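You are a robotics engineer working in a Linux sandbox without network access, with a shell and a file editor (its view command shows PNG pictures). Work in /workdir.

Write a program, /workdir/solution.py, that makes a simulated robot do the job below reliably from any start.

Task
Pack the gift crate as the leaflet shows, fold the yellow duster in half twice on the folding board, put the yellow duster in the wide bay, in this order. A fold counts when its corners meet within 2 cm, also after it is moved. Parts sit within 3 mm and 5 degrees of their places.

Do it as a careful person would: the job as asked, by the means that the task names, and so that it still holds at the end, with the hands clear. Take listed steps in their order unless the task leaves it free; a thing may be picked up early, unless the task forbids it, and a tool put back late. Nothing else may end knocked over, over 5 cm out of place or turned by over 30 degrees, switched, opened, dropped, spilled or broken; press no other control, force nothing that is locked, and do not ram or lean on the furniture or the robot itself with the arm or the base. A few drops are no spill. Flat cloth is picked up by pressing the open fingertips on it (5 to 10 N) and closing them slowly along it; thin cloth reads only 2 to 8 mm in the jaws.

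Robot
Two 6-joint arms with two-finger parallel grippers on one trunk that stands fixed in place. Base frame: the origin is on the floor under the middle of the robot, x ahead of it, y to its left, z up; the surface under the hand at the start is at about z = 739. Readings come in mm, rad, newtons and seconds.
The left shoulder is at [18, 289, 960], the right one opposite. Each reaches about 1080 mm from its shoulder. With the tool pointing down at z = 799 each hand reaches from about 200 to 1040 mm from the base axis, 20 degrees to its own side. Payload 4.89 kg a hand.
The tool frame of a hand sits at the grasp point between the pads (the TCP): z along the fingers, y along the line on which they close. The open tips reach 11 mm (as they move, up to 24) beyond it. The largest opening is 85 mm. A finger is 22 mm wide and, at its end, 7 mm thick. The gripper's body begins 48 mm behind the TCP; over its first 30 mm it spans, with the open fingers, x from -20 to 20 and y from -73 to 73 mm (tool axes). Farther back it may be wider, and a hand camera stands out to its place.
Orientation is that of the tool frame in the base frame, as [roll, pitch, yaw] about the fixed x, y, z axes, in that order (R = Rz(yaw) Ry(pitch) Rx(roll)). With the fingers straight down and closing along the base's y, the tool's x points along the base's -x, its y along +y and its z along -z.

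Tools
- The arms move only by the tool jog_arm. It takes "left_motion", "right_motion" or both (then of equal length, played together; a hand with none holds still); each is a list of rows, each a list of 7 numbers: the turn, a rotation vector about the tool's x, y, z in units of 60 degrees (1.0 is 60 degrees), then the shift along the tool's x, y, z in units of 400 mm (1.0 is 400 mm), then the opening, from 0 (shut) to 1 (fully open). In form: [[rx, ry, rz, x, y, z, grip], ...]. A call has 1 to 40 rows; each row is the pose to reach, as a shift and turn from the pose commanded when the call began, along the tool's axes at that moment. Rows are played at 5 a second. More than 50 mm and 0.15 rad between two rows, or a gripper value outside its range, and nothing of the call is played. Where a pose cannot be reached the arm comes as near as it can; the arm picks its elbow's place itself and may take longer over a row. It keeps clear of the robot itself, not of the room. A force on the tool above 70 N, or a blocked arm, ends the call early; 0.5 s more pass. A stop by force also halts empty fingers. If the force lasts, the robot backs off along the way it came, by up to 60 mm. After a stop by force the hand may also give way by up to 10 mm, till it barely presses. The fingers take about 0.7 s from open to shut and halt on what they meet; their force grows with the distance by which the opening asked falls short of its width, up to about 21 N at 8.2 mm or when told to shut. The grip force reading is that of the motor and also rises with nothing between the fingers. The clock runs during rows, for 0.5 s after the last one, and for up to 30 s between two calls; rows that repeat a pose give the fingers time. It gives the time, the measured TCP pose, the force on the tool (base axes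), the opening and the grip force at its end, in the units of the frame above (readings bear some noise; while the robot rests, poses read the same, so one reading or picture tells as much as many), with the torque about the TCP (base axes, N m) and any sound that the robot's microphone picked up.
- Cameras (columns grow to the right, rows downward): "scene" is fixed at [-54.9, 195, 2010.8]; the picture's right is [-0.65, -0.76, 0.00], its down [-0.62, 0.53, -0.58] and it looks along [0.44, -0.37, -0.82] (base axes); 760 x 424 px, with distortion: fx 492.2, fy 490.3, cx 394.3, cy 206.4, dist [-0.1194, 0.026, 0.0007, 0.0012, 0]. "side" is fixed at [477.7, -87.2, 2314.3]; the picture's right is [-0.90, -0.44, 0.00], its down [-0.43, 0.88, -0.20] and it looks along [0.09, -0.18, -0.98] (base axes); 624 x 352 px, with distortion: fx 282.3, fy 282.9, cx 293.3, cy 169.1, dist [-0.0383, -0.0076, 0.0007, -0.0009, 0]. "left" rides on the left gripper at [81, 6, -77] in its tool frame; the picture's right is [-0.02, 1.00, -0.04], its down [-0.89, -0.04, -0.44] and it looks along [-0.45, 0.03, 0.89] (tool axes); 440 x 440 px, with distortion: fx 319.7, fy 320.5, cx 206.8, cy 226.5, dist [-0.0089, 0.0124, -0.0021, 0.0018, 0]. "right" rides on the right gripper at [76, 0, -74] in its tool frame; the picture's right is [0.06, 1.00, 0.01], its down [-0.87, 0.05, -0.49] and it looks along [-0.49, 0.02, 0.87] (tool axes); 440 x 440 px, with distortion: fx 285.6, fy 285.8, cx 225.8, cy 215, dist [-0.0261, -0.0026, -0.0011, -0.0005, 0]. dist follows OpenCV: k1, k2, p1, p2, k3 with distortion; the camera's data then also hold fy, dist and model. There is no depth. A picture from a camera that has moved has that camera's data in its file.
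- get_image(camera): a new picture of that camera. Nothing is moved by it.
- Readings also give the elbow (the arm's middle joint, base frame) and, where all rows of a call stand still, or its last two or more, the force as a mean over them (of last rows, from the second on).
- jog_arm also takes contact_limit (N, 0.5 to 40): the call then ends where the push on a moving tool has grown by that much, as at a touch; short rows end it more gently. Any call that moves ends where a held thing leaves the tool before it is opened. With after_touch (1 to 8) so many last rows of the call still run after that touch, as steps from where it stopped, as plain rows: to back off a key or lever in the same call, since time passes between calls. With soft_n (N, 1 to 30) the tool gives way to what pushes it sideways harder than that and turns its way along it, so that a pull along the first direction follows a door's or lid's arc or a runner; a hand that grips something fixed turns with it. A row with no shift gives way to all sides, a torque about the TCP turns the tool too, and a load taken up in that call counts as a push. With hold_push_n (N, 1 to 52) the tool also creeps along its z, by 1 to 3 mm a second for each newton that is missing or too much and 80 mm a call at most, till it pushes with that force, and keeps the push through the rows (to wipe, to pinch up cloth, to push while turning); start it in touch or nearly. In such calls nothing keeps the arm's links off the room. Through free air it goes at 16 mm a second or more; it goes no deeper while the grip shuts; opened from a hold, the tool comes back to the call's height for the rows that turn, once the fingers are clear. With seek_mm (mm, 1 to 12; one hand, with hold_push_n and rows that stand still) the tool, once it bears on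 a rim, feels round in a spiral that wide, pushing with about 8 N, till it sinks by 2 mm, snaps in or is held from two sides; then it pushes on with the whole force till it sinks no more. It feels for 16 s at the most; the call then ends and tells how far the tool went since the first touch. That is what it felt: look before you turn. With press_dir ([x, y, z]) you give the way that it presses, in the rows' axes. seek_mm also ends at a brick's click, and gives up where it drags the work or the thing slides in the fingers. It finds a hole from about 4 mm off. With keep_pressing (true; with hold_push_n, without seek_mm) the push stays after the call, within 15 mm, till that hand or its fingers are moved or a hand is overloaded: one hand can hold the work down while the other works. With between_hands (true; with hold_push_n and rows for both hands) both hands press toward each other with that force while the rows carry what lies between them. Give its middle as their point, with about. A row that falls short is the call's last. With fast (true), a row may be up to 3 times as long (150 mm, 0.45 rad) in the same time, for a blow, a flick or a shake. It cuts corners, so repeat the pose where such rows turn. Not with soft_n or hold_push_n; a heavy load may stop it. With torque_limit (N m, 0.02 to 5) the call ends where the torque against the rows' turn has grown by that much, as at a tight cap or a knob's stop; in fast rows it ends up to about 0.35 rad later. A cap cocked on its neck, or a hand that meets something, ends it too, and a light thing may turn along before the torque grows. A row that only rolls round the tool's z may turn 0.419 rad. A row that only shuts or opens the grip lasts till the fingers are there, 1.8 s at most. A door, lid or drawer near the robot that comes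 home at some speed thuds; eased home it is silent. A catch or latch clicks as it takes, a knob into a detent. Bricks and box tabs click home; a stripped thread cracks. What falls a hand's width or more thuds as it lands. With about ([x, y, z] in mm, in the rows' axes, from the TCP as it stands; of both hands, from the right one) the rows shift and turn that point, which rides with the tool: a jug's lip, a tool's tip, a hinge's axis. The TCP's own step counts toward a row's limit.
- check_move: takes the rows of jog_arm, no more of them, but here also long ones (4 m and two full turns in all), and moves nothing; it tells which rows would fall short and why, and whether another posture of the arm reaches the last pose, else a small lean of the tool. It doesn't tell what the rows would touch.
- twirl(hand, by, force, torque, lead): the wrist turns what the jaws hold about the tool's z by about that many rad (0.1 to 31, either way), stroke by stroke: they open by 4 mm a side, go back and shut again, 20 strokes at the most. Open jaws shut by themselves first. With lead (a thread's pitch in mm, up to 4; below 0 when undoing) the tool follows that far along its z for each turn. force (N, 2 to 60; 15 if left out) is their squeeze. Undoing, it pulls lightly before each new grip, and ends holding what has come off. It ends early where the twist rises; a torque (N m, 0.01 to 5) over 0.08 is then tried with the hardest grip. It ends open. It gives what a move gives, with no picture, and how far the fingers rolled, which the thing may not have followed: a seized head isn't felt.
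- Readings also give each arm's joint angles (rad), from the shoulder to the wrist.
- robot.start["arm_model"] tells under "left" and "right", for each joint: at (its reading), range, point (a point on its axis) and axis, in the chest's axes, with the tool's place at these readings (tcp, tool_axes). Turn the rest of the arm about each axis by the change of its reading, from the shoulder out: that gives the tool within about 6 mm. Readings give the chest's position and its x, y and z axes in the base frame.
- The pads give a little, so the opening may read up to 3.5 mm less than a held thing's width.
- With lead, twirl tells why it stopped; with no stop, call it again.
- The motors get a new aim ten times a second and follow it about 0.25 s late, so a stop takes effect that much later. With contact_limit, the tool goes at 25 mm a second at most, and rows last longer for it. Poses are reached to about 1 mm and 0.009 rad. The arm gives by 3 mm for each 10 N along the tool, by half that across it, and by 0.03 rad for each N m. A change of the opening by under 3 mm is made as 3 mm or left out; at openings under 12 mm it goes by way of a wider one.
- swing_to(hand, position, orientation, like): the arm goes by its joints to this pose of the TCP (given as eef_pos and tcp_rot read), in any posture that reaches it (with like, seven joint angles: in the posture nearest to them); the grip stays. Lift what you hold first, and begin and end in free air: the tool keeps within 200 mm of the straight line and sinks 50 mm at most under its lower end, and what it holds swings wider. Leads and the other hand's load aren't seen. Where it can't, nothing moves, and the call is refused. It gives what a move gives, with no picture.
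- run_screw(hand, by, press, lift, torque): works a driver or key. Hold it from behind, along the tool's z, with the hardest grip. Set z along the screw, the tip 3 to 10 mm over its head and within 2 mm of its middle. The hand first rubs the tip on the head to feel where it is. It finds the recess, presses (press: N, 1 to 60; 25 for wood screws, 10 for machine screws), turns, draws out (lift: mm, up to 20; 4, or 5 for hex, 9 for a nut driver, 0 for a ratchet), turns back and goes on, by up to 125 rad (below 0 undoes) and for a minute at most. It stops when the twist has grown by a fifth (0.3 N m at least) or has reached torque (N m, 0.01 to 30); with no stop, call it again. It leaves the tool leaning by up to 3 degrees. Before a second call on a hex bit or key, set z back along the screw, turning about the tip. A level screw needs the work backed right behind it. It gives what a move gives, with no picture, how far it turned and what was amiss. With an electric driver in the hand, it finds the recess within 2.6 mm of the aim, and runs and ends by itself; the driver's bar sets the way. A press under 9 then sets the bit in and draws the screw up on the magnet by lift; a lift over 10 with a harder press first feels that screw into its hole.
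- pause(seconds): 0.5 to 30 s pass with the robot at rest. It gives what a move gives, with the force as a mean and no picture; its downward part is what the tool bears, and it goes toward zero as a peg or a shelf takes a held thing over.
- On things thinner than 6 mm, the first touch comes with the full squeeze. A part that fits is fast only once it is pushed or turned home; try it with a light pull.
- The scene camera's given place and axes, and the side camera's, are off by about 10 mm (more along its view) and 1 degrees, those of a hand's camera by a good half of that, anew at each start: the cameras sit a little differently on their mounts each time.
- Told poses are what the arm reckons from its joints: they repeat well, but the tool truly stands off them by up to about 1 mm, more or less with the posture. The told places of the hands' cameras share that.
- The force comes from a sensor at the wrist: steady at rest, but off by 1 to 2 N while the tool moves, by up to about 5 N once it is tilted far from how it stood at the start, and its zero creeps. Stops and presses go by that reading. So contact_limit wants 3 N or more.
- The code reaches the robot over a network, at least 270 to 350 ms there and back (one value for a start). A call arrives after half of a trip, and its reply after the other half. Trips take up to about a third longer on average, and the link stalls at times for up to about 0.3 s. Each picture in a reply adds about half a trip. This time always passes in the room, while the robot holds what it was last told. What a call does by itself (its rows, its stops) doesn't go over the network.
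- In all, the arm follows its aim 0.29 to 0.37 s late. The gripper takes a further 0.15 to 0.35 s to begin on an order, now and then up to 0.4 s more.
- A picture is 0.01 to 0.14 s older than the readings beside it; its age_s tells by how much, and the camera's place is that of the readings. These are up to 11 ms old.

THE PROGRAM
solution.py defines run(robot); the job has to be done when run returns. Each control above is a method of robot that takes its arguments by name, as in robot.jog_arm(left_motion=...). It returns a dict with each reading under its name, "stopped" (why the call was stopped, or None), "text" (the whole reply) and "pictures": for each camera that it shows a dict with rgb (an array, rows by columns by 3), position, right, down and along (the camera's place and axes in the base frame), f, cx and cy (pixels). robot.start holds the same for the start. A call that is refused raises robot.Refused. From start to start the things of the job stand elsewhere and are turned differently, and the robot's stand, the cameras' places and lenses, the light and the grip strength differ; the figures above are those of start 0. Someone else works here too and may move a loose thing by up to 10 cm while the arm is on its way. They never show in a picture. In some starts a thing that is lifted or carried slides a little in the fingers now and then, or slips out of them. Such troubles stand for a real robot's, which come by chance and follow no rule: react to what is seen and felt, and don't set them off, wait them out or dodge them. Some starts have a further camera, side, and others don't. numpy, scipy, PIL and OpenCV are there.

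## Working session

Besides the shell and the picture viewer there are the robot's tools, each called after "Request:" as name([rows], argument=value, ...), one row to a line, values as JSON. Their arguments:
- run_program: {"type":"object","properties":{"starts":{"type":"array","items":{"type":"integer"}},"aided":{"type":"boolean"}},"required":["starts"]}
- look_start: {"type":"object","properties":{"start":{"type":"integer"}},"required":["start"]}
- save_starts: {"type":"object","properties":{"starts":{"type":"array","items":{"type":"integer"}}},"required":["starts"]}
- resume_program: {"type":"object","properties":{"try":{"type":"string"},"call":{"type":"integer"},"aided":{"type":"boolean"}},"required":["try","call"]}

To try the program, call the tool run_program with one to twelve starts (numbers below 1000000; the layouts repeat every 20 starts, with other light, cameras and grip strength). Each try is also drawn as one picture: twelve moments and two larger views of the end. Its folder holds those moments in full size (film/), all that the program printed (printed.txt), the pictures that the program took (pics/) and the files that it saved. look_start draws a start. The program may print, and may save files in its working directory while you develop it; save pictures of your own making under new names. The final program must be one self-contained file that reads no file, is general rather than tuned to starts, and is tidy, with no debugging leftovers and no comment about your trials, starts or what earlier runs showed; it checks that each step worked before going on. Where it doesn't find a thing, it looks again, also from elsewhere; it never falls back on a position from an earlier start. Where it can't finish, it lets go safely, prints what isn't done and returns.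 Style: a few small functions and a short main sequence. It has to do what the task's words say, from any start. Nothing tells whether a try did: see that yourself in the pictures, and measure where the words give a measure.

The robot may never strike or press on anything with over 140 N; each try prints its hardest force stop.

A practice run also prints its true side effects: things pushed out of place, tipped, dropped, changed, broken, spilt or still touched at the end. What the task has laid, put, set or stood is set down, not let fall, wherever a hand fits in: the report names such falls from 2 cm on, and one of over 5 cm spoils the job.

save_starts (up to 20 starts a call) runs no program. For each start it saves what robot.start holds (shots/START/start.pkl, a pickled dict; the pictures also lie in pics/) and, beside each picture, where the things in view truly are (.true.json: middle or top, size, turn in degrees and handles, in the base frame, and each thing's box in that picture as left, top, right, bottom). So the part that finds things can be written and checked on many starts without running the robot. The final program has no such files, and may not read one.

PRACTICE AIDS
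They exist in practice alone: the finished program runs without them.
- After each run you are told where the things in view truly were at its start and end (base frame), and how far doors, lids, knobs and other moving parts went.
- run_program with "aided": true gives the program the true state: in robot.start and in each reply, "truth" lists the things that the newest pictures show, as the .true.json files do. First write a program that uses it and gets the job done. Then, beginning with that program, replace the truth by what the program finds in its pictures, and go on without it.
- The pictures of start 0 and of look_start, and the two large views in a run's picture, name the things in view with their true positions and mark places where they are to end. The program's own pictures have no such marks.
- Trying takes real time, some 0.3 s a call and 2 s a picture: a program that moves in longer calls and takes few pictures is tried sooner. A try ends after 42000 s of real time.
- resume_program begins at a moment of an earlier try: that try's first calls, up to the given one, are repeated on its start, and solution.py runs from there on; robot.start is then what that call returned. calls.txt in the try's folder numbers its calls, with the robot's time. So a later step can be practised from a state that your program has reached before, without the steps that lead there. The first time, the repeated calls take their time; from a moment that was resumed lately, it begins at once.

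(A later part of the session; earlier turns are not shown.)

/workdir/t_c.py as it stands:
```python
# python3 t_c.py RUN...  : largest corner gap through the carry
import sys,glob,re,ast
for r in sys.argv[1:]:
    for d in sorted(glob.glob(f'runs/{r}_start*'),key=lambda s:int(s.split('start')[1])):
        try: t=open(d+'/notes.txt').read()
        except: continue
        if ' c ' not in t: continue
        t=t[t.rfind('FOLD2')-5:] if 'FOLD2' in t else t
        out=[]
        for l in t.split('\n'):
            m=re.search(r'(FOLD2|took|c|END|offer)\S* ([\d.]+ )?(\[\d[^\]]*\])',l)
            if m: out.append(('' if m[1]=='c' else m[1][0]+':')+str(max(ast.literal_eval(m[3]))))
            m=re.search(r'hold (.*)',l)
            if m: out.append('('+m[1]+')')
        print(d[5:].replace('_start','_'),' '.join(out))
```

Request:
run_program(starts=[120,122,123,124,125,128,129,130,131,132,133,138], aided=true)

```text
start 120: the program ran to its end; ended at 1363 s after 668 calls; force stops 0; side effects: none; picture: runs/076_start120/film.png
truly, at the start (base frame, mm): long pale divider middle [762.0, -275.0, 763.0], turned -96.0 degrees; short dark divider middle [695.0, -268.0, 763.0], turned -96.0 degrees; long pale divider middle [797.0, -271.0, 763.0], turned -97.0 degrees; short dark divider middle [727.0, -279.0, 763.0], turned -98.0 degrees; name board middle [661.0, -264.0, 763.0], turned -96.0 degrees; feed bottle middle [501.0, -171.0, 782.0], turned 104.0 degrees; twine spool middle [476.0, -328.0, 770.0], turned -69.0 degrees; oil bottle middle [625.0, -371.0, 782.0], turned 167.0 degrees; seedling pot middle [588.0, -196.0, 770.0], turned 156.0 degrees; wax jar middle [718.0, -384.0, 769.0], turned -3.0 degrees; seedling pot middle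 [526.0, -274.0, 770.0], turned 149.0 degrees; yellow duster middle [656.0, 206.0, 759.0], its own corners [[727.0, 296.0, 768.0], [745.0, 225.0, 744.0], [578.0, 151.0, 744.0], [647.0, 267.0, 749.0]], 32% lying open; folding board top [682.0, 246.0, 744.0], turned -96.0 degrees; wide bay top [579.0, -21.0, 744.0], turned -107.0 degrees; gift crate middle [634.0, -38.0, 762.0], turned -107.0 degrees
truly, at the end (base frame, mm): long pale divider middle [723.0, -61.0, 764.0], turned -106.0 degrees; short dark divider middle [711.0, -86.0, 764.0], turned -17.0 degrees; long pale divider middle [668.0, -44.0, 764.0], turned -106.0 degrees; short dark divider middle [727.0, -33.0, 764.0], turned -16.0 degrees; name board middle [503.0, 3.0, 764.0], turned -106.0 degrees; feed bottle middle [766.0, -17.0, 788.0], turned 110.0 degrees; twine spool middle [751.0, -70.0, 776.0], turned -65.0 degrees; oil bottle middle [735.0, -122.0, 788.0], turned -173.0 degrees; seedling pot middle [681.0, -106.0, 776.0], turned -106.0 degrees; wax jar middle [695.0, -53.0, 775.0], turned 47.0 degrees; seedling pot middle [711.0, -1.0, 776.0], turned -106.0 degrees; yellow duster middle [583.0, -26.0, 748.0], its own corners [[536.0, 47.0, 745.0], [539.0, 42.0, 749.0], [538.0, 52.0, 752.0], [539.0, 50.0, 752.0]], 26% lying open; folding board top [682.0, 246.0, 744.0], turned -96.0 degrees; wide bay top [583.0, -20.0, 744.0], turned -106.0 degrees; gift crate middle [639.0, -37.0, 762.0], turned -106.0 degrees; leaflet middle [979.0, -158.0, 871.0], turned -91.0 degrees

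start 122: the program ran to its end; ended at 1949 s after 976 calls; force stops 1, the hardest at 80 N; side effects: none; picture: runs/076_start122/film.png
truly, at the start (base frame, mm): long pale divider middle [713.0, 52.0, 764.0], turned -77.0 degrees; short dark divider middle [648.0, 41.0, 764.0], turned -76.0 degrees; long pale divider middle [746.0, 60.0, 764.0], turned -77.0 degrees; short dark divider middle [683.0, 36.0, 764.0], turned -77.0 degrees; name board middle [614.0, 38.0, 764.0], turned -74.0 degrees; feed bottle middle [501.0, 56.0, 783.0], turned -84.0 degrees; twine spool middle [497.0, -128.0, 771.0], turned -44.0 degrees; oil bottle middle [430.0, 38.0, 783.0], turned 61.0 degrees; seedling pot middle [576.0, -70.0, 771.0], turned -84.0 degrees; wax jar middle [527.0, -1.0, 770.0], turned 102.0 degrees; seedling pot middle [448.0, -63.0, 771.0], turned -60.0 degrees; yellow duster middle [439.0, 507.0, 761.0], its own corners [[501.0, 590.0, 759.0], [524.0, 527.0, 752.0], [342.0, 417.0, 746.0], [409.0, 580.0, 754.0]], 34% lying open; folding board top [462.0, 516.0, 745.0], turned -77.0 degrees; wide bay top [468.0, 241.0, 746.0], turned -83.0 degrees; gift crate middle [524.0, 248.0, 763.0], turned -83.0 degrees; wooden pot middle [888.0, -220.0, 1208.0], turned -74.0 degrees
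truly, at the end (base frame, mm): long pale divider middle [611.0, 263.0, 765.0], turned -84.0 degrees; short dark divider middle [610.0, 235.0, 765.0], turned 7.0 degrees; long pale divider middle [555.0, 256.0, 765.0], turned -83.0 degrees; short dark divider middle [604.0, 289.0, 765.0], turned 7.0 degrees; name board middle [387.0, 237.0, 765.0], turned -84.0 degrees; feed bottle middle [633.0, 319.0, 788.0], turned -45.0 degrees; twine spool middle [641.0, 265.0, 777.0], turned -6.0 degrees; oil bottle middle [645.0, 211.0, 788.0], turned 84.0 degrees; seedling pot middle [589.0, 205.0, 776.0], turned 7.0 degrees; wax jar middle [583.0, 259.0, 776.0], turned 80.0 degrees; seedling pot middle [576.0, 312.0, 776.0], turned -84.0 degrees; yellow duster middle [473.0, 232.0, 752.0], its own corners [[397.0, 287.0, 753.0], [407.0, 286.0, 760.0], [408.0, 276.0, 752.0], [407.0, 281.0, 753.0]], 26% lying open; folding board top [462.0, 516.0, 745.0], turned -77.0 degrees; wide bay top [469.0, 246.0, 746.0], turned -84.0 degrees; gift crate middle [525.0, 253.0, 763.0], turned -84.0 degrees; leaflet middle [842.0, 306.0, 881.0], turned -84.0 degrees

start 123: the program ran to its end; ended at 1056 s after 540 calls; force stops 0; side effects: none; picture: runs/076_start123/film.png
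truly, at the start (base frame, mm): long pale divider middle [584.0, -97.0, 767.0], turned -84.0 degrees; short dark divider middle [616.0, -94.0, 767.0], turned -84.0 degrees; long pale divider middle [712.0, -84.0, 767.0], turned -84.0 degrees; short dark divider middle [648.0, -90.0, 767.0], turned -84.0 degrees; name board middle [680.0, -87.0, 767.0], turned -84.0 degrees; feed bottle middle [511.0, -72.0, 785.0], turned -146.0 degrees; twine spool middle [452.0, -74.0, 774.0], turned -22.0 degrees; oil bottle middle [380.0, -57.0, 785.0], turned 131.0 degrees; seedling pot middle [538.0, -181.0, 773.0], turned 64.0 degrees; wax jar middle [444.0, -208.0, 773.0], turned 36.0 degrees; seedling pot middle [389.0, -124.0, 773.0], turned 104.0 degrees; yellow duster middle [515.0, 427.0, 766.0], its own corners [[591.0, 508.0, 758.0], [596.0, 433.0, 765.0], [417.0, 363.0, 749.0], [501.0, 491.0, 772.0]], 31% lying open; folding board top [493.0, 406.0, 749.0], turned -84.0 degrees; wide bay top [455.0, 139.0, 749.0], turned -94.0 degrees; wooden pot middle [819.0, -379.0, 1215.0], turned -82.0 degrees; gift crate middle [510.0, 136.0, 766.0], turned -94.0 degrees
truly, at the end (base frame, mm): long pale divider middle [540.0, 134.0, 768.0], turned -93.0 degrees; short dark divider middle [589.0, 105.0, 768.0], turned -3.0 degrees; long pale divider middle [595.0, 131.0, 768.0], turned -93.0 degrees; short dark divider middle [591.0, 157.0, 768.0], turned -3.0 degrees; name board middle [375.0, 143.0, 768.0], turned -93.0 degrees; feed bottle middle [625.0, 181.0, 791.0], turned -110.0 degrees; twine spool middle [622.0, 129.0, 779.0], turned -1.0 degrees; oil bottle middle [619.0, 76.0, 791.0], turned 151.0 degrees; seedling pot middle [564.0, 79.0, 779.0], turned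 -4.0 degrees; wax jar middle [568.0, 132.0, 778.0], turned 27.0 degrees; seedling pot middle [570.0, 184.0, 779.0], turned 87.0 degrees; yellow duster middle [448.0, 139.0, 758.0], its own corners [[380.0, 180.0, 776.0], [381.0, 190.0, 765.0], [388.0, 192.0, 758.0], [384.0, 169.0, 759.0]], 25% lying open; folding board top [493.0, 406.0, 749.0], turned -84.0 degrees; wide bay top [456.0, 138.0, 749.0], turned -93.0 degrees; gift crate middle [510.0, 135.0, 766.0], turned -93.0 degrees; leaflet middle [857.0, 157.0, 883.0], turned -76.0 degrees

start 124: the program ran to its end; ended at 1316 s after 673 calls; force stops 0; side effects: none; picture: runs/076_start124/film.png
truly, at the start (base frame, mm): long pale divider middle [699.0, -271.0, 759.0], turned -95.0 degrees; short dark divider middle [629.0, -265.0, 759.0], turned -95.0 degrees; long pale divider middle [734.0, -274.0, 759.0], turned -95.0 degrees; short dark divider middle [664.0, -268.0, 759.0], turned -95.0 degrees; name board middle [594.0, -262.0, 759.0], turned -95.0 degrees; feed bottle middle [400.0, -287.0, 779.0], turned -174.0 degrees; twine spool middle [466.0, -256.0, 767.0], turned 39.0 degrees; oil bottle middle [462.0, -157.0, 779.0], turned -11.0 degrees; seedling pot middle [537.0, -362.0, 766.0], turned 163.0 degrees; wax jar middle [406.0, -360.0, 766.0], turned 40.0 degrees; seedling pot middle [540.0, -190.0, 766.0], turned 90.0 degrees; yellow duster middle [600.0, 210.0, 755.0], its own corners [[700.0, 288.0, 756.0], [686.0, 237.0, 746.0], [499.0, 153.0, 740.0], [564.0, 277.0, 757.0]], 31% lying open; folding board top [603.0, 249.0, 739.0], turned -95.0 degrees; wide bay top [507.0, -22.0, 740.0], turned -108.0 degrees; gift crate middle [563.0, -40.0, 758.0],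 turned -108.0 degrees; wooden pot middle [779.0, -583.0, 1205.0], turned -93.0 degrees
truly, at the end (base frame, mm): long pale divider middle [651.0, -69.0, 760.0], turned -108.0 degrees; short dark divider middle [639.0, -95.0, 760.0], turned -18.0 degrees; long pale divider middle [595.0, -51.0, 760.0], turned -108.0 degrees; short dark divider middle [656.0, -41.0, 760.0], turned -18.0 degrees; name board middle [427.0, 4.0, 760.0], turned -108.0 degrees; feed bottle middle [696.0, -23.0, 785.0], turned -143.0 degrees; twine spool middle [680.0, -79.0, 773.0], turned 41.0 degrees; oil bottle middle [662.0, -133.0, 785.0], turned -13.0 degrees; seedling pot middle [606.0, -115.0, 772.0], turned 162.0 degrees; wax jar middle [624.0, -61.0, 772.0], turned 102.0 degrees; seedling pot middle [641.0, -7.0, 772.0], turned 72.0 degrees; yellow duster middle [521.0, -10.0, 747.0], its own corners [[493.0, 68.0, 746.0], [480.0, 69.0, 748.0], [489.0, 69.0, 753.0], [463.0, 38.0, 741.0]], 25% lying open; folding board top [603.0, 249.0, 739.0], turned -95.0 degrees; wide bay top [508.0, -23.0, 740.0], turned -108.0 degrees; gift crate middle [564.0, -41.0, 758.0], turned -108.0 degrees; leaflet middle [917.0, -72.0, 875.0], turned -85.0 degrees

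start 125: the program ran to its end; ended at 1270 s after 657 calls; force stops 0; side effects: none; picture: runs/076_start125/film.png
truly, at the start (base frame, mm): long pale divider middle [789.0, -17.0, 760.0], turned -80.0 degrees; short dark divider middle [718.0, -24.0, 760.0], turned -80.0 degrees; long pale divider middle [824.0, -5.0, 760.0], turned -80.0 degrees; short dark divider middle [753.0, -18.0, 760.0], turned -80.0 degrees; name board middle [680.0, -22.0, 760.0], turned -80.0 degrees; feed bottle middle [535.0, -170.0, 780.0], turned -139.0 degrees; twine spool middle [580.0, 24.0, 767.0], turned 9.0 degrees; oil bottle middle [595.0, -165.0, 780.0], turned -175.0 degrees; seedling pot middle [743.0, -145.0, 767.0], turned 96.0 degrees; wax jar middle [497.0, -94.0, 766.0], turned 161.0 degrees; seedling pot middle [489.0, 10.0, 767.0], turned 162.0 degrees; yellow duster middle [531.0, 472.0, 757.0], its own corners [[613.0, 557.0, 755.0], [616.0, 509.0, 742.0], [429.0, 402.0, 740.0], [528.0, 534.0, 749.0]], 31% lying open; folding board top [560.0, 465.0, 739.0], turned -80.0 degrees; wide bay top [527.0, 184.0, 740.0], turned -80.0 degrees; gift crate middle [588.0, 195.0, 759.0], turned -80.0 degrees
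truly, at the end (base frame, mm): long pale divider middle [680.0, 212.0, 761.0], turned -80.0 degrees; short dark divider middle [671.0, 240.0, 761.0], turned 11.0 degrees; long pale divider middle [621.0, 201.0, 761.0], turned -80.0 degrees; short dark divider middle [681.0, 183.0, 761.0], turned 10.0 degrees; name board middle [441.0, 170.0, 761.0], turned -80.0 degrees; feed bottle middle [699.0, 275.0, 786.0], turned -109.0 degrees; twine spool middle [710.0, 219.0, 774.0], turned 24.0 degrees; oil bottle middle [720.0, 160.0, 786.0], turned -146.0 degrees; seedling pot middle [661.0, 150.0, 773.0], turned 100.0 degrees; wax jar middle [650.0, 206.0, 773.0], turned -160.0 degrees; seedling pot middle [640.0, 264.0, 773.0], turned -170.0 degrees; yellow duster middle [536.0, 176.0, 746.0], its own corners [[455.0, 212.0, 741.0], [480.0, 224.0, 745.0], [459.0, 222.0, 741.0], [456.0, 213.0, 745.0]], 26% lying open; folding board top [560.0, 465.0, 739.0], turned -80.0 degrees; wide bay top [528.0, 185.0, 740.0], turned -80.0 degrees; gift crate middle [588.0, 196.0, 759.0], turned -80.0 degrees

start 128: the program ran to its end; ended at 1587 s after 748 calls; force stops 0; side effects: crate wax on the floor; picture: runs/076_start128/film.png
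truly, at the start (base frame, mm): long pale divider middle [783.0, 16.0, 769.0], turned -76.0 degrees; short dark divider middle [711.0, -3.0, 769.0], turned -76.0 degrees; long pale divider middle [820.0, 25.0, 769.0], turned -76.0 degrees; short dark divider middle [747.0, 6.0, 769.0], turned -76.0 degrees; name board middle [674.0, -12.0, 769.0], turned -76.0 degrees; feed bottle middle [479.0, 30.0, 790.0], turned -63.0 degrees; twine spool middle [576.0, -156.0, 777.0], turned -134.0 degrees; oil bottle middle [480.0, -63.0, 790.0], turned 17.0 degrees; seedling pot middle [633.0, -113.0, 777.0], turned -63.0 degrees; wax jar middle [512.0, -151.0, 776.0], turned -174.0 degrees; seedling pot middle [601.0, -30.0, 777.0], turned -157.0 degrees; yellow duster middle [514.0, 462.0, 762.0], its own corners [[547.0, 541.0, 748.0], [606.0, 484.0, 751.0], [427.0, 394.0, 748.0], [480.0, 523.0, 751.0]], 34% lying open; folding board top [520.0, 475.0, 747.0], turned -76.0 degrees; wide bay top [526.0, 195.0, 748.0], turned -82.0 degrees; gift crate middle [589.0, 204.0, 768.0], turned -82.0 degrees
truly, at the end (base frame, mm): long pale divider middle [687.0, 220.0, 770.0], turned -82.0 degrees; short dark divider middle [678.0, 250.0, 770.0], turned 8.0 degrees; long pale divider middle [624.0, 211.0, 770.0], turned -82.0 degrees; short dark divider middle [686.0, 190.0, 770.0], turned 8.0 degrees; name board middle [435.0, 183.0, 770.0], turned -81.0 degrees; feed bottle middle [709.0, 286.0, 797.0], turned -41.0 degrees; twine spool middle [718.0, 224.0, 783.0], turned -111.0 degrees; oil bottle middle [726.0, 164.0, 797.0], turned 41.0 degrees; seedling pot middle [665.0, 155.0, 783.0], turned -82.0 degrees; wax jar middle [1134.0, -159.0, 26.0], turned 25.0 degrees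; seedling pot middle [646.0, 276.0, 783.0], turned -82.0 degrees; yellow duster middle [597.0, 577.0, 747.0], its own corners [[687.0, 415.0, 748.0], [442.0, 492.0, 748.0], [504.0, 741.0, 743.0], [756.0, 656.0, 744.0]], 94% lying open; folding board top [520.0, 475.0, 747.0], turned -76.0 degrees; wide bay top [526.0, 196.0, 748.0], turned -82.0 degrees; gift crate middle [590.0, 206.0, 768.0], turned -82.0 degrees

start 129: the program ran to its end; ended at 1193 s after 581 calls; force stops 0; side effects: duster on the floor; picture: runs/076_start129/film.png
truly, at the start (base frame, mm): long pale divider middle [815.0, 8.0, 759.0], turned -76.0 degrees; short dark divider middle [750.0, -8.0, 759.0], turned -76.0 degrees; long pale divider middle [848.0, 17.0, 759.0], turned -76.0 degrees; short dark divider middle [782.0, 0.0, 759.0], turned -76.0 degrees; name board middle [718.0, -20.0, 759.0], turned -74.0 degrees; feed bottle middle [556.0, 21.0, 779.0], turned -100.0 degrees; twine spool middle [654.0, 51.0, 766.0], turned -46.0 degrees; oil bottle middle [523.0, -22.0, 779.0], turned 119.0 degrees; seedling pot middle [662.0, -104.0, 766.0], turned 113.0 degrees; wax jar middle [618.0, -32.0, 765.0], turned 8.0 degrees; seedling pot middle [596.0, -119.0, 766.0], turned -68.0 degrees; yellow duster middle [552.0, 456.0, 755.0], its own corners [[612.0, 560.0, 754.0], [643.0, 504.0, 740.0], [478.0, 364.0, 740.0], [450.0, 503.0, 740.0]], 38% lying open; folding board top [560.0, 471.0, 740.0], turned -76.0 degrees; wide bay top [567.0, 201.0, 741.0], turned -73.0 degrees; gift crate middle [622.0, 218.0, 758.0], turned -73.0 degrees
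truly, at the end (base frame, mm): long pale divider middle [705.0, 243.0, 760.0], turned -73.0 degrees; short dark divider middle [693.0, 268.0, 760.0], turned 17.0 degrees; long pale divider middle [650.0, 225.0, 760.0], turned -73.0 degrees; short dark divider middle [710.0, 215.0, 760.0], turned 17.0 degrees; name board middle [485.0, 175.0, 760.0], turned -73.0 degrees; feed bottle middle [716.0, 305.0, 784.0], turned -67.0 degrees; twine spool middle [733.0, 251.0, 772.0], turned -28.0 degrees; oil bottle middle [748.0, 199.0, 784.0], turned -2.0 degrees; seedling pot middle [695.0, 179.0, 772.0], turned 17.0 degrees; wax jar middle [677.0, 234.0, 771.0], turned -4.0 degrees; seedling pot middle [661.0, 287.0, 772.0], turned 17.0 degrees; yellow duster middle [344.0, 429.0, 11.0], its own corners [[382.0, 560.0, -2.0], [225.0, 374.0, 0.0], [459.0, 347.0, 20.0], [330.0, 507.0, -5.0]], 45% lying open; folding board top [560.0, 471.0, 740.0], turned -76.0 degrees; wide bay top [566.0, 200.0, 741.0], turned -73.0 degrees; gift crate middle [621.0, 217.0, 758.0], turned -73.0 degrees

start 130: the program ran to its end; ended at 1363 s after 689 calls; force stops 0; side effects: none; picture: runs/076_start130/film.png
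truly, at the start (base frame, mm): long pale divider middle [531.0, -216.0, 764.0], turned 81.0 degrees; short dark divider middle [568.0, -222.0, 764.0], turned -99.0 degrees; long pale divider middle [677.0, -239.0, 764.0], turned -99.0 degrees; short dark divider middle [604.0, -228.0, 764.0], turned -99.0 degrees; name board middle [643.0, -220.0, 764.0], turned 79.0 degrees; feed bottle middle [402.0, -130.0, 785.0], turned -2.0 degrees; twine spool middle [503.0, -116.0, 772.0], turned 140.0 degrees; oil bottle middle [508.0, -338.0, 785.0], turned -96.0 degrees; seedling pot middle [574.0, -341.0, 771.0], turned 100.0 degrees; wax jar middle [459.0, -165.0, 771.0], turned 77.0 degrees; seedling pot middle [367.0, -243.0, 771.0], turned 83.0 degrees; yellow duster middle [583.0, 302.0, 760.0], its own corners [[636.0, 367.0, 743.0], [676.0, 305.0, 747.0], [487.0, 250.0, 743.0], [546.0, 374.0, 743.0]], 30% lying open; folding board top [582.0, 292.0, 742.0], turned -99.0 degrees; wide bay top [458.0, 21.0, 743.0], turned -97.0 degrees; gift crate middle [520.0, 14.0, 763.0], turned -97.0 degrees; leaflet middle [822.0, -36.0, 862.0], turned -98.0 degrees
truly, at the end (base frame, mm): long pale divider middle [615.0, 1.0, 765.0], turned -97.0 degrees; short dark divider middle [607.0, -27.0, 765.0], turned -7.0 degrees; long pale divider middle [553.0, 10.0, 765.0], turned -97.0 degrees; short dark divider middle [615.0, 32.0, 765.0], turned -7.0 degrees; name board middle [367.0, 31.0, 765.0], turned 83.0 degrees; feed bottle middle [653.0, 58.0, 791.0], turned 0.0 degrees; twine spool middle [646.0, -2.0, 778.0], turned 96.0 degrees; oil bottle middle [638.0, -62.0, 791.0], turned -63.0 degrees; seedling pot middle [577.0, -54.0, 777.0], turned 173.0 degrees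; wax jar middle [584.0, 5.0, 777.0], turned 110.0 degrees; seedling pot middle [590.0, 65.0, 777.0], turned 83.0 degrees; yellow duster middle [459.0, 33.0, 747.0], its own corners [[403.0, 91.0, 744.0], [399.0, 91.0, 745.0], [393.0, 98.0, 746.0], [396.0, 95.0, 747.0]], 27% lying open; folding board top [582.0, 292.0, 742.0], turned -99.0 degrees; wide bay top [457.0, 21.0, 743.0], turned -97.0 degrees; gift crate middle [519.0, 13.0, 763.0], turned -97.0 degrees; leaflet middle [822.0, -36.0, 862.0], turned -98.0 degrees

start 131: the program ran to its end; ended at 1688 s after 786 calls; force stops 0; side effects: crate pot on the floor; picture: runs/076_start131/film.png
truly, at the start (base frame, mm): long pale divider middle [623.0, -393.0, 758.0], turned -103.0 degrees; short dark divider middle [551.0, -377.0, 758.0], turned -103.0 degrees; long pale divider middle [656.0, -410.0, 758.0], turned -104.0 degrees; short dark divider middle [587.0, -385.0, 758.0], turned -103.0 degrees; name board middle [517.0, -362.0, 758.0], turned -105.0 degrees; feed bottle middle [698.0, -518.0, 779.0], turned 9.0 degrees; twine spool middle [360.0, -349.0, 766.0], turned 166.0 degrees; oil bottle middle [394.0, -251.0, 779.0], turned 143.0 degrees; seedling pot middle [433.0, -351.0, 765.0], turned 108.0 degrees; wax jar middle [401.0, -440.0, 765.0], turned -82.0 degrees; seedling pot middle [332.0, -428.0, 765.0], turned -168.0 degrees; yellow duster middle [580.0, 133.0, 753.0], its own corners [[695.0, 159.0, 745.0], [670.0, 87.0, 749.0], [461.0, 105.0, 737.0], [586.0, 211.0, 742.0]], 35% lying open; folding board top [599.0, 135.0, 737.0], turned -103.0 degrees; wide bay top [480.0, -111.0, 738.0], turned -106.0 degrees; wooden pot middle [656.0, -713.0, 1201.0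], turned -101.0 degrees; gift crate middle [540.0, -128.0, 757.0], turned -106.0 degrees
truly, at the end (base frame, mm): long pale divider middle [632.0, -154.0, 759.0], turned -106.0 degrees; short dark divider middle [620.0, -182.0, 759.0], turned -16.0 degrees; long pale divider middle [573.0, -137.0, 759.0], turned 74.0 degrees; short dark divider middle [636.0, -124.0, 759.0], turned -16.0 degrees; name board middle [393.0, -86.0, 759.0], turned -106.0 degrees; feed bottle middle [678.0, -107.0, 785.0], turned 51.0 degrees; twine spool middle [661.0, -163.0, 772.0], turned 62.0 degrees; oil bottle middle [645.0, -220.0, 785.0], turned 139.0 degrees; seedling pot middle [498.0, -287.0, 765.0], turned 95.0 degrees; wax jar middle [602.0, -145.0, 771.0], turned -41.0 degrees; seedling pot middle [279.0, -597.0, 13.0], turned -159.0 degrees; yellow duster middle [483.0, -101.0, 741.0], its own corners [[442.0, -32.0, 738.0], [436.0, -31.0, 740.0], [433.0, -25.0, 741.0], [433.0, -29.0, 742.0]], 26% lying open; folding board top [599.0, 135.0, 737.0], turned -103.0 degrees; wide bay top [480.0, -111.0, 738.0], turned -106.0 degrees; gift crate middle [540.0, -128.0, 757.0], turned -106.0 degrees; leaflet middle [873.0, -236.0, 862.0], turned -106.0 degrees

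start 132: the program ran to its end; ended at 1492 s after 753 calls; force stops 0; side effects: none; picture: runs/076_start132/film.png
truly, at the start (base frame, mm): long pale divider middle [787.0, -36.0, 762.0], turned -83.0 degrees; short dark divider middle [718.0, -39.0, 762.0], turned -82.0 degrees; long pale divider middle [821.0, -24.0, 762.0], turned -82.0 degrees; short dark divider middle [752.0, -34.0, 762.0], turned -82.0 degrees; name board middle [686.0, -59.0, 762.0], turned -80.0 degrees; feed bottle middle [648.0, -156.0, 781.0], turned -92.0 degrees; twine spool middle [552.0, -135.0, 769.0], turned 79.0 degrees; oil bottle middle [441.0, 40.0, 781.0], turned -143.0 degrees; seedling pot middle [507.0, -2.0, 769.0], turned -78.0 degrees; wax jar middle [622.0, 29.0, 768.0], turned 40.0 degrees; seedling pot middle [628.0, -66.0, 769.0], turned 106.0 degrees; yellow duster middle [552.0, 407.0, 759.0], its own corners [[613.0, 500.0, 759.0], [636.0, 434.0, 754.0], [448.0, 333.0, 742.0], [559.0, 476.0, 753.0]], 29% lying open; folding board top [577.0, 456.0, 742.0], turned -82.0 degrees; wide bay top [535.0, 164.0, 742.0], turned -90.0 degrees; gift crate middle [595.0, 164.0, 761.0], turned -90.0 degrees; wooden pot middle [934.0, -316.0, 1207.0], turned -80.0 degrees
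truly, at the end (base frame, mm): long pale divider middle [685.0, 163.0, 763.0], turned -90.0 degrees; short dark divider middle [680.0, 192.0, 763.0], turned 0.0 degrees; long pale divider middle [627.0, 164.0, 763.0], turned -90.0 degrees; short dark divider middle [681.0, 136.0, 763.0], turned 0.0 degrees; name board middle [450.0, 164.0, 763.0], turned -90.0 degrees; feed bottle middle [715.0, 220.0, 787.0], turned -55.0 degrees; twine spool middle [716.0, 163.0, 775.0], turned 102.0 degrees; oil bottle middle [714.0, 107.0, 787.0], turned -121.0 degrees; seedling pot middle [655.0, 220.0, 775.0], turned -90.0 degrees; wax jar middle [656.0, 164.0, 774.0], turned 71.0 degrees; seedling pot middle [656.0, 107.0, 775.0], turned -180.0 degrees; yellow duster middle [535.0, 162.0, 747.0], its own corners [[466.0, 215.0, 749.0], [470.0, 218.0, 749.0], [467.0, 217.0, 750.0], [465.0, 208.0, 744.0]], 26% lying open; folding board top [577.0, 456.0, 742.0], turned -82.0 degrees; wide bay top [536.0, 163.0, 742.0], turned -90.0 degrees; gift crate middle [595.0, 163.0, 761.0], turned -90.0 degrees; leaflet middle [950.0, 227.0, 863.0], turned -75.0 degrees

start 133: the program ran to its end; ended at 1625 s after 812 calls; force stops 0; side effects: none; picture: runs/076_start133/film.png
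truly, at the start (base frame, mm): long pale divider middle [829.0, 63.0, 772.0], turned -77.0 degrees; short dark divider middle [761.0, 48.0, 772.0], turned -77.0 degrees; long pale divider middle [727.0, 40.0, 772.0], turned 103.0 degrees; short dark divider middle [795.0, 55.0, 772.0], turned -77.0 degrees; name board middle [863.0, 71.0, 772.0], turned 103.0 degrees; feed bottle middle [584.0, -3.0, 792.0], turned 75.0 degrees; twine spool middle [658.0, -40.0, 780.0], turned 153.0 degrees; oil bottle middle [597.0, -100.0, 792.0], turned 27.0 degrees; seedling pot middle [533.0, -33.0, 779.0], turned -76.0 degrees; wax jar middle [559.0, 80.0, 779.0], turned -110.0 degrees; seedling pot middle [660.0, 96.0, 779.0], turned 20.0 degrees; yellow duster middle [571.0, 527.0, 769.0], its own corners [[622.0, 634.0, 770.0], [665.0, 566.0, 757.0], [501.0, 420.0, 753.0], [473.0, 575.0, 753.0]], 37% lying open; folding board top [583.0, 531.0, 752.0], turned -77.0 degrees; wide bay top [562.0, 227.0, 753.0], turned -79.0 degrees; gift crate middle [621.0, 238.0, 771.0], turned -79.0 degrees
truly, at the end (base frame, mm): long pale divider middle [654.0, 243.0, 773.0], turned -79.0 degrees; short dark divider middle [713.0, 226.0, 773.0], turned 10.0 degrees; long pale divider middle [712.0, 255.0, 773.0], turned 101.0 degrees; short dark divider middle [702.0, 282.0, 773.0], turned 11.0 degrees; name board middle [478.0, 210.0, 773.0], turned 101.0 degrees; feed bottle middle [730.0, 316.0, 798.0], turned -156.0 degrees; twine spool middle [741.0, 259.0, 786.0], turned -179.0 degrees; oil bottle middle [751.0, 203.0, 798.0], turned 56.0 degrees; seedling pot middle [672.0, 304.0, 785.0], turned 10.0 degrees; wax jar middle [683.0, 248.0, 785.0], turned -67.0 degrees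; seedling pot middle [694.0, 192.0, 785.0], turned 11.0 degrees; yellow duster middle [567.0, 223.0, 758.0], its own corners [[492.0, 267.0, 754.0], [502.0, 269.0, 755.0], [491.0, 272.0, 756.0], [487.0, 262.0, 756.0]], 27% lying open; folding board top [583.0, 531.0, 752.0], turned -77.0 degrees; wide bay top [563.0, 226.0, 753.0], turned -79.0 degrees; gift crate middle [622.0, 237.0, 771.0], turned -79.0 degrees; leaflet middle [977.0, 222.0, 887.0], turned -72.0 degrees

start 138: the program ran to its end; ended at 1459 s after 685 calls; force stops 0; side effects: none; picture: runs/076_start138/film.png
truly, at the start (base frame, mm): long pale divider middle [797.0, -71.0, 771.0], turned -78.0 degrees; short dark divider middle [722.0, -72.0, 771.0], turned -78.0 degrees; long pale divider middle [831.0, -49.0, 771.0], turned -78.0 degrees; short dark divider middle [758.0, -64.0, 771.0], turned -78.0 degrees; name board middle [685.0, -80.0, 771.0], turned -78.0 degrees; feed bottle middle [533.0, -170.0, 793.0], turned -108.0 degrees; twine spool middle [468.0, -50.0, 779.0], turned -133.0 degrees; oil bottle middle [562.0, -32.0, 793.0], turned 16.0 degrees; seedling pot middle [758.0, -198.0, 779.0], turned -172.0 degrees; wax jar middle [633.0, -210.0, 778.0], turned -98.0 degrees; seedling pot middle [607.0, -124.0, 779.0], turned 73.0 degrees; yellow duster middle [536.0, 347.0, 765.0], its own corners [[554.0, 463.0, 771.0], [609.0, 414.0, 754.0], [471.0, 249.0, 750.0], [509.0, 396.0, 769.0]], 32% lying open; folding board top [550.0, 412.0, 750.0], turned -78.0 degrees; wide bay top [556.0, 109.0, 751.0], turned -68.0 degrees; leaflet middle [942.0, 204.0, 878.0], turned -68.0 degrees; gift crate middle [615.0, 134.0, 770.0], turned -68.0 degrees
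truly, at the end (base frame, mm): long pale divider middle [705.0, 171.0, 772.0], turned -68.0 degrees; short dark divider middle [713.0, 141.0, 772.0], turned 23.0 degrees; long pale divider middle [647.0, 147.0, 772.0], turned -67.0 degrees; short dark divider middle [689.0, 197.0, 772.0], turned 22.0 degrees; name board middle [471.0, 75.0, 772.0], turned -68.0 degrees; feed bottle middle [711.0, 240.0, 799.0], turned -68.0 degrees; twine spool middle [735.0, 183.0, 786.0], turned -92.0 degrees; oil bottle middle [758.0, 127.0, 799.0], turned 41.0 degrees; seedling pot middle [699.0, 103.0, 785.0], turned 22.0 degrees; wax jar middle [675.0, 159.0, 785.0], turned -28.0 degrees; seedling pot middle [653.0, 216.0, 785.0], turned 113.0 degrees; yellow duster middle [558.0, 114.0, 755.0], its own corners [[475.0, 147.0, 751.0], [481.0, 152.0, 752.0], [480.0, 154.0, 753.0], [485.0, 137.0, 757.0]], 26% lying open; folding board top [550.0, 412.0, 750.0], turned -78.0 degrees; wide bay top [556.0, 109.0, 751.0], turned -68.0 degrees; gift crate middle [615.0, 133.0, 770.0], turned -68.0 degrees; leaflet middle [942.0, 204.0, 878.0], turned -68.0 degrees
```

```bash
cd /workdir; python3 t_c.py 076; grep -hE "FAILED|FLOOR|Traceback|Error|refused" runs/076*/notes.txt runs/076*/printed.txt | head -20; grep -cE "DROP" runs/076*/notes.txt; grep -E "LOST" runs/076*/notes.txt
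```

```text
076_120 F:12 (right -70 25 0 56 -24) t:12 12 12 13 13 13 12 11 12 13 17 10 10 11 E:10
076_122 F:15 (right -69 15 0 40 67) (right -82 15 0 40 55) t:13 13 13 14 24 26 24 21 16 23 15 15 13 15 E:15
076_123 F:9 (right -66 25 15 40 8) t:10 13 13 11 12 10 15 12 14 16 23 30 26 27 E:23
076_124 F:16 (right -68 15 0 40 -3) t:16 16 16 15 19 23 21 22 37 47 46 44 36 42 E:42
076_125 F:24 (right -70 25 15 40 38) t:24 24 25 26 26 25 26 26 25 30 29 28 28 27 E:28
076_130 F:19 (right -69 15 15 48 -5) t:19 19 19 19 19 19 19 18 18 18 24 12 13 13 E:12
076_131 F:9 (right -69 0 0 48 -12) t:8 9 9 8 10 9 9 9 9 11 29 13 11 11 E:11
076_132 F:15 (right -71 25 15 40 38) t:14 13 14 14 15 15 14 15 14 14 12 13 13 12 E:12
076_133 F:12 (right -74 25 0 48 112) t:12 12 12 12 13 13 13 15 16 17 18 15 15 15 E:16
076_138 F:7 (right -72 25 15 40 23) t:12 12 12 11 13 13 13 14 12 26 45 15 17 18 E:18
1074 refused left 87 45 0 56 22 17 left hand would fall short: row 9, 10, 11, 12, 13, 17, 18, 19, 20, 21, 22, 23, 24, 25 (row 9: the arm would meet the other arm; short by 6.0 mm and 0.0 rad; no clear posture reaches the last pose from here; it does with the tool turned by [0.035, -0.175, 0.192
1074 refused left 87 45 0 48 18 17 left hand would fall short: row 9, 10, 11, 12, 13, 17, 18, 19, 20, 21, 22, 23, 24, 25 (row 9: the arm would meet the other arm; short by 6.0 mm and 0.0 rad; no clear posture reaches the last pose from here; it does with the tool turned by [0.035, -0.175, 0.192
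1074 refused left 87 55 15 56 13 17 left hand would fall short: row 9, 10, 11, 12, 13, 14, 25 (row 9: the arm would meet the other arm; short by 6.0 mm and 0.0 rad; no clear posture reaches the last pose from here; it does with the tool turned by [0.035, -0.14, 0.209] rad about the base axes)
1074 refused left 87 55 30 56 13 17 left hand would fall short: row 9, 10, 11, 12, 13, 14, 15, 16, 17, 18, 19, 20, 21, 22, 23, 24, 25 (row 9: the arm would meet the other arm; short by 6.0 mm and 0.0 rad; no clear posture reaches the last pose from here; it does with the tool turned by [0.035, -
1074 refused left 87 45 0 40 17 17 left hand would fall short: row 9, 10, 11, 12, 13, 17, 18, 19, 20, 21, 25 (row 9: the arm would meet the other arm; short by 6.0 mm and 0.0 rad; no clear posture reaches the last pose from here; it does with the tool turned by [0.035, -0.175, 0.192] rad about 
1074 refused left 87 55 15 48 13 17 left hand would fall short: row 9, 10, 11, 12, 13, 14, 25 (row 9: the arm would meet the other arm; short by 6.0 mm and 0.0 rad; no clear posture reaches the last pose from here; it does with the tool turned by [0.035, -0.14, 0.209] rad about the base axes)
1074 refused left 87 55 15 40 15 17 left hand would fall short: row 9, 10, 11, 12, 13, 14, 25 (row 9: the arm would meet the other arm; short by 6.0 mm and 0.0 rad; no clear posture reaches the last pose from here; it does with the tool turned by [0.035, -0.14, 0.209] rad about the base axes)
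1074 refused left 87 55 0 56 5 17 left hand would fall short: row 9, 10, 11, 12, 13, 25 (row 9: the arm would meet the other arm; short by 6.0 mm and 0.0 rad; no clear posture reaches the last pose from here; it does with the tool turned by [0.035, -0.14, 0.209] rad about the base axes)
1074 refused left 87 55 0 48 2 17 left hand would fall short: row 9, 10, 11, 12, 13, 25 (row 9: the arm would meet the other arm; short by 6.0 mm and 0.0 rad; no clear posture reaches the last pose from here; it does with the tool turned by [0.035, -0.14, 0.209] rad about the base axes)
1074 refused left 87 55 30 40 6 17 left hand would fall short: row 9, 10, 11, 12, 13, 14, 15, 16, 17, 18, 19, 20, 21, 22, 23, 24, 25 (row 9: the arm would meet the other arm; short by 6.0 mm and 0.0 rad; no clear posture reaches the last pose from here; it does with the tool turned by [0.035, -
1074 refused left 87 55 0 40 1 17 left hand would fall short: row 9, 10, 11, 12, 13, 25 (row 9: the arm would meet the other arm; short by 6.0 mm and 0.0 rad; no clear posture reaches the last pose from here; it does with the tool turned by [0.035, -0.14, 0.209] rad about the base axes)
1074 refused left 87 30 0 56 -99 False False
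1074 refused left 87 30 0 48 -99 False False
1074 refused left 87 30 0 40 -99 False False
1074 refused left 87 30 15 56 -99 False False
1074 refused left 87 30 15 48 -99 False False
1074 refused left 87 30 15 40 -99 False False
1074 refused left 87 30 30 56 -99 False False
1074 refused left 87 30 30 48 -99 False False
1074 refused left 87 30 30 40 -99 False False
runs/076_start120/notes.txt:2
runs/076_start122/notes.txt:1
runs/076_start123/notes.txt:0
runs/076_start124/notes.txt:2
runs/076_start125/notes.txt:2
runs/076_start128/notes.txt:3
runs/076_start129/notes.txt:3
runs/076_start130/notes.txt:1
runs/076_start131/notes.txt:5
runs/076_start132/notes.txt:1
runs/076_start133/notes.txt:3
runs/076_start138/notes.txt:3
runs/076_start122/notes.txt:528 LOST
runs/076_start133/notes.txt:692 LOST
```

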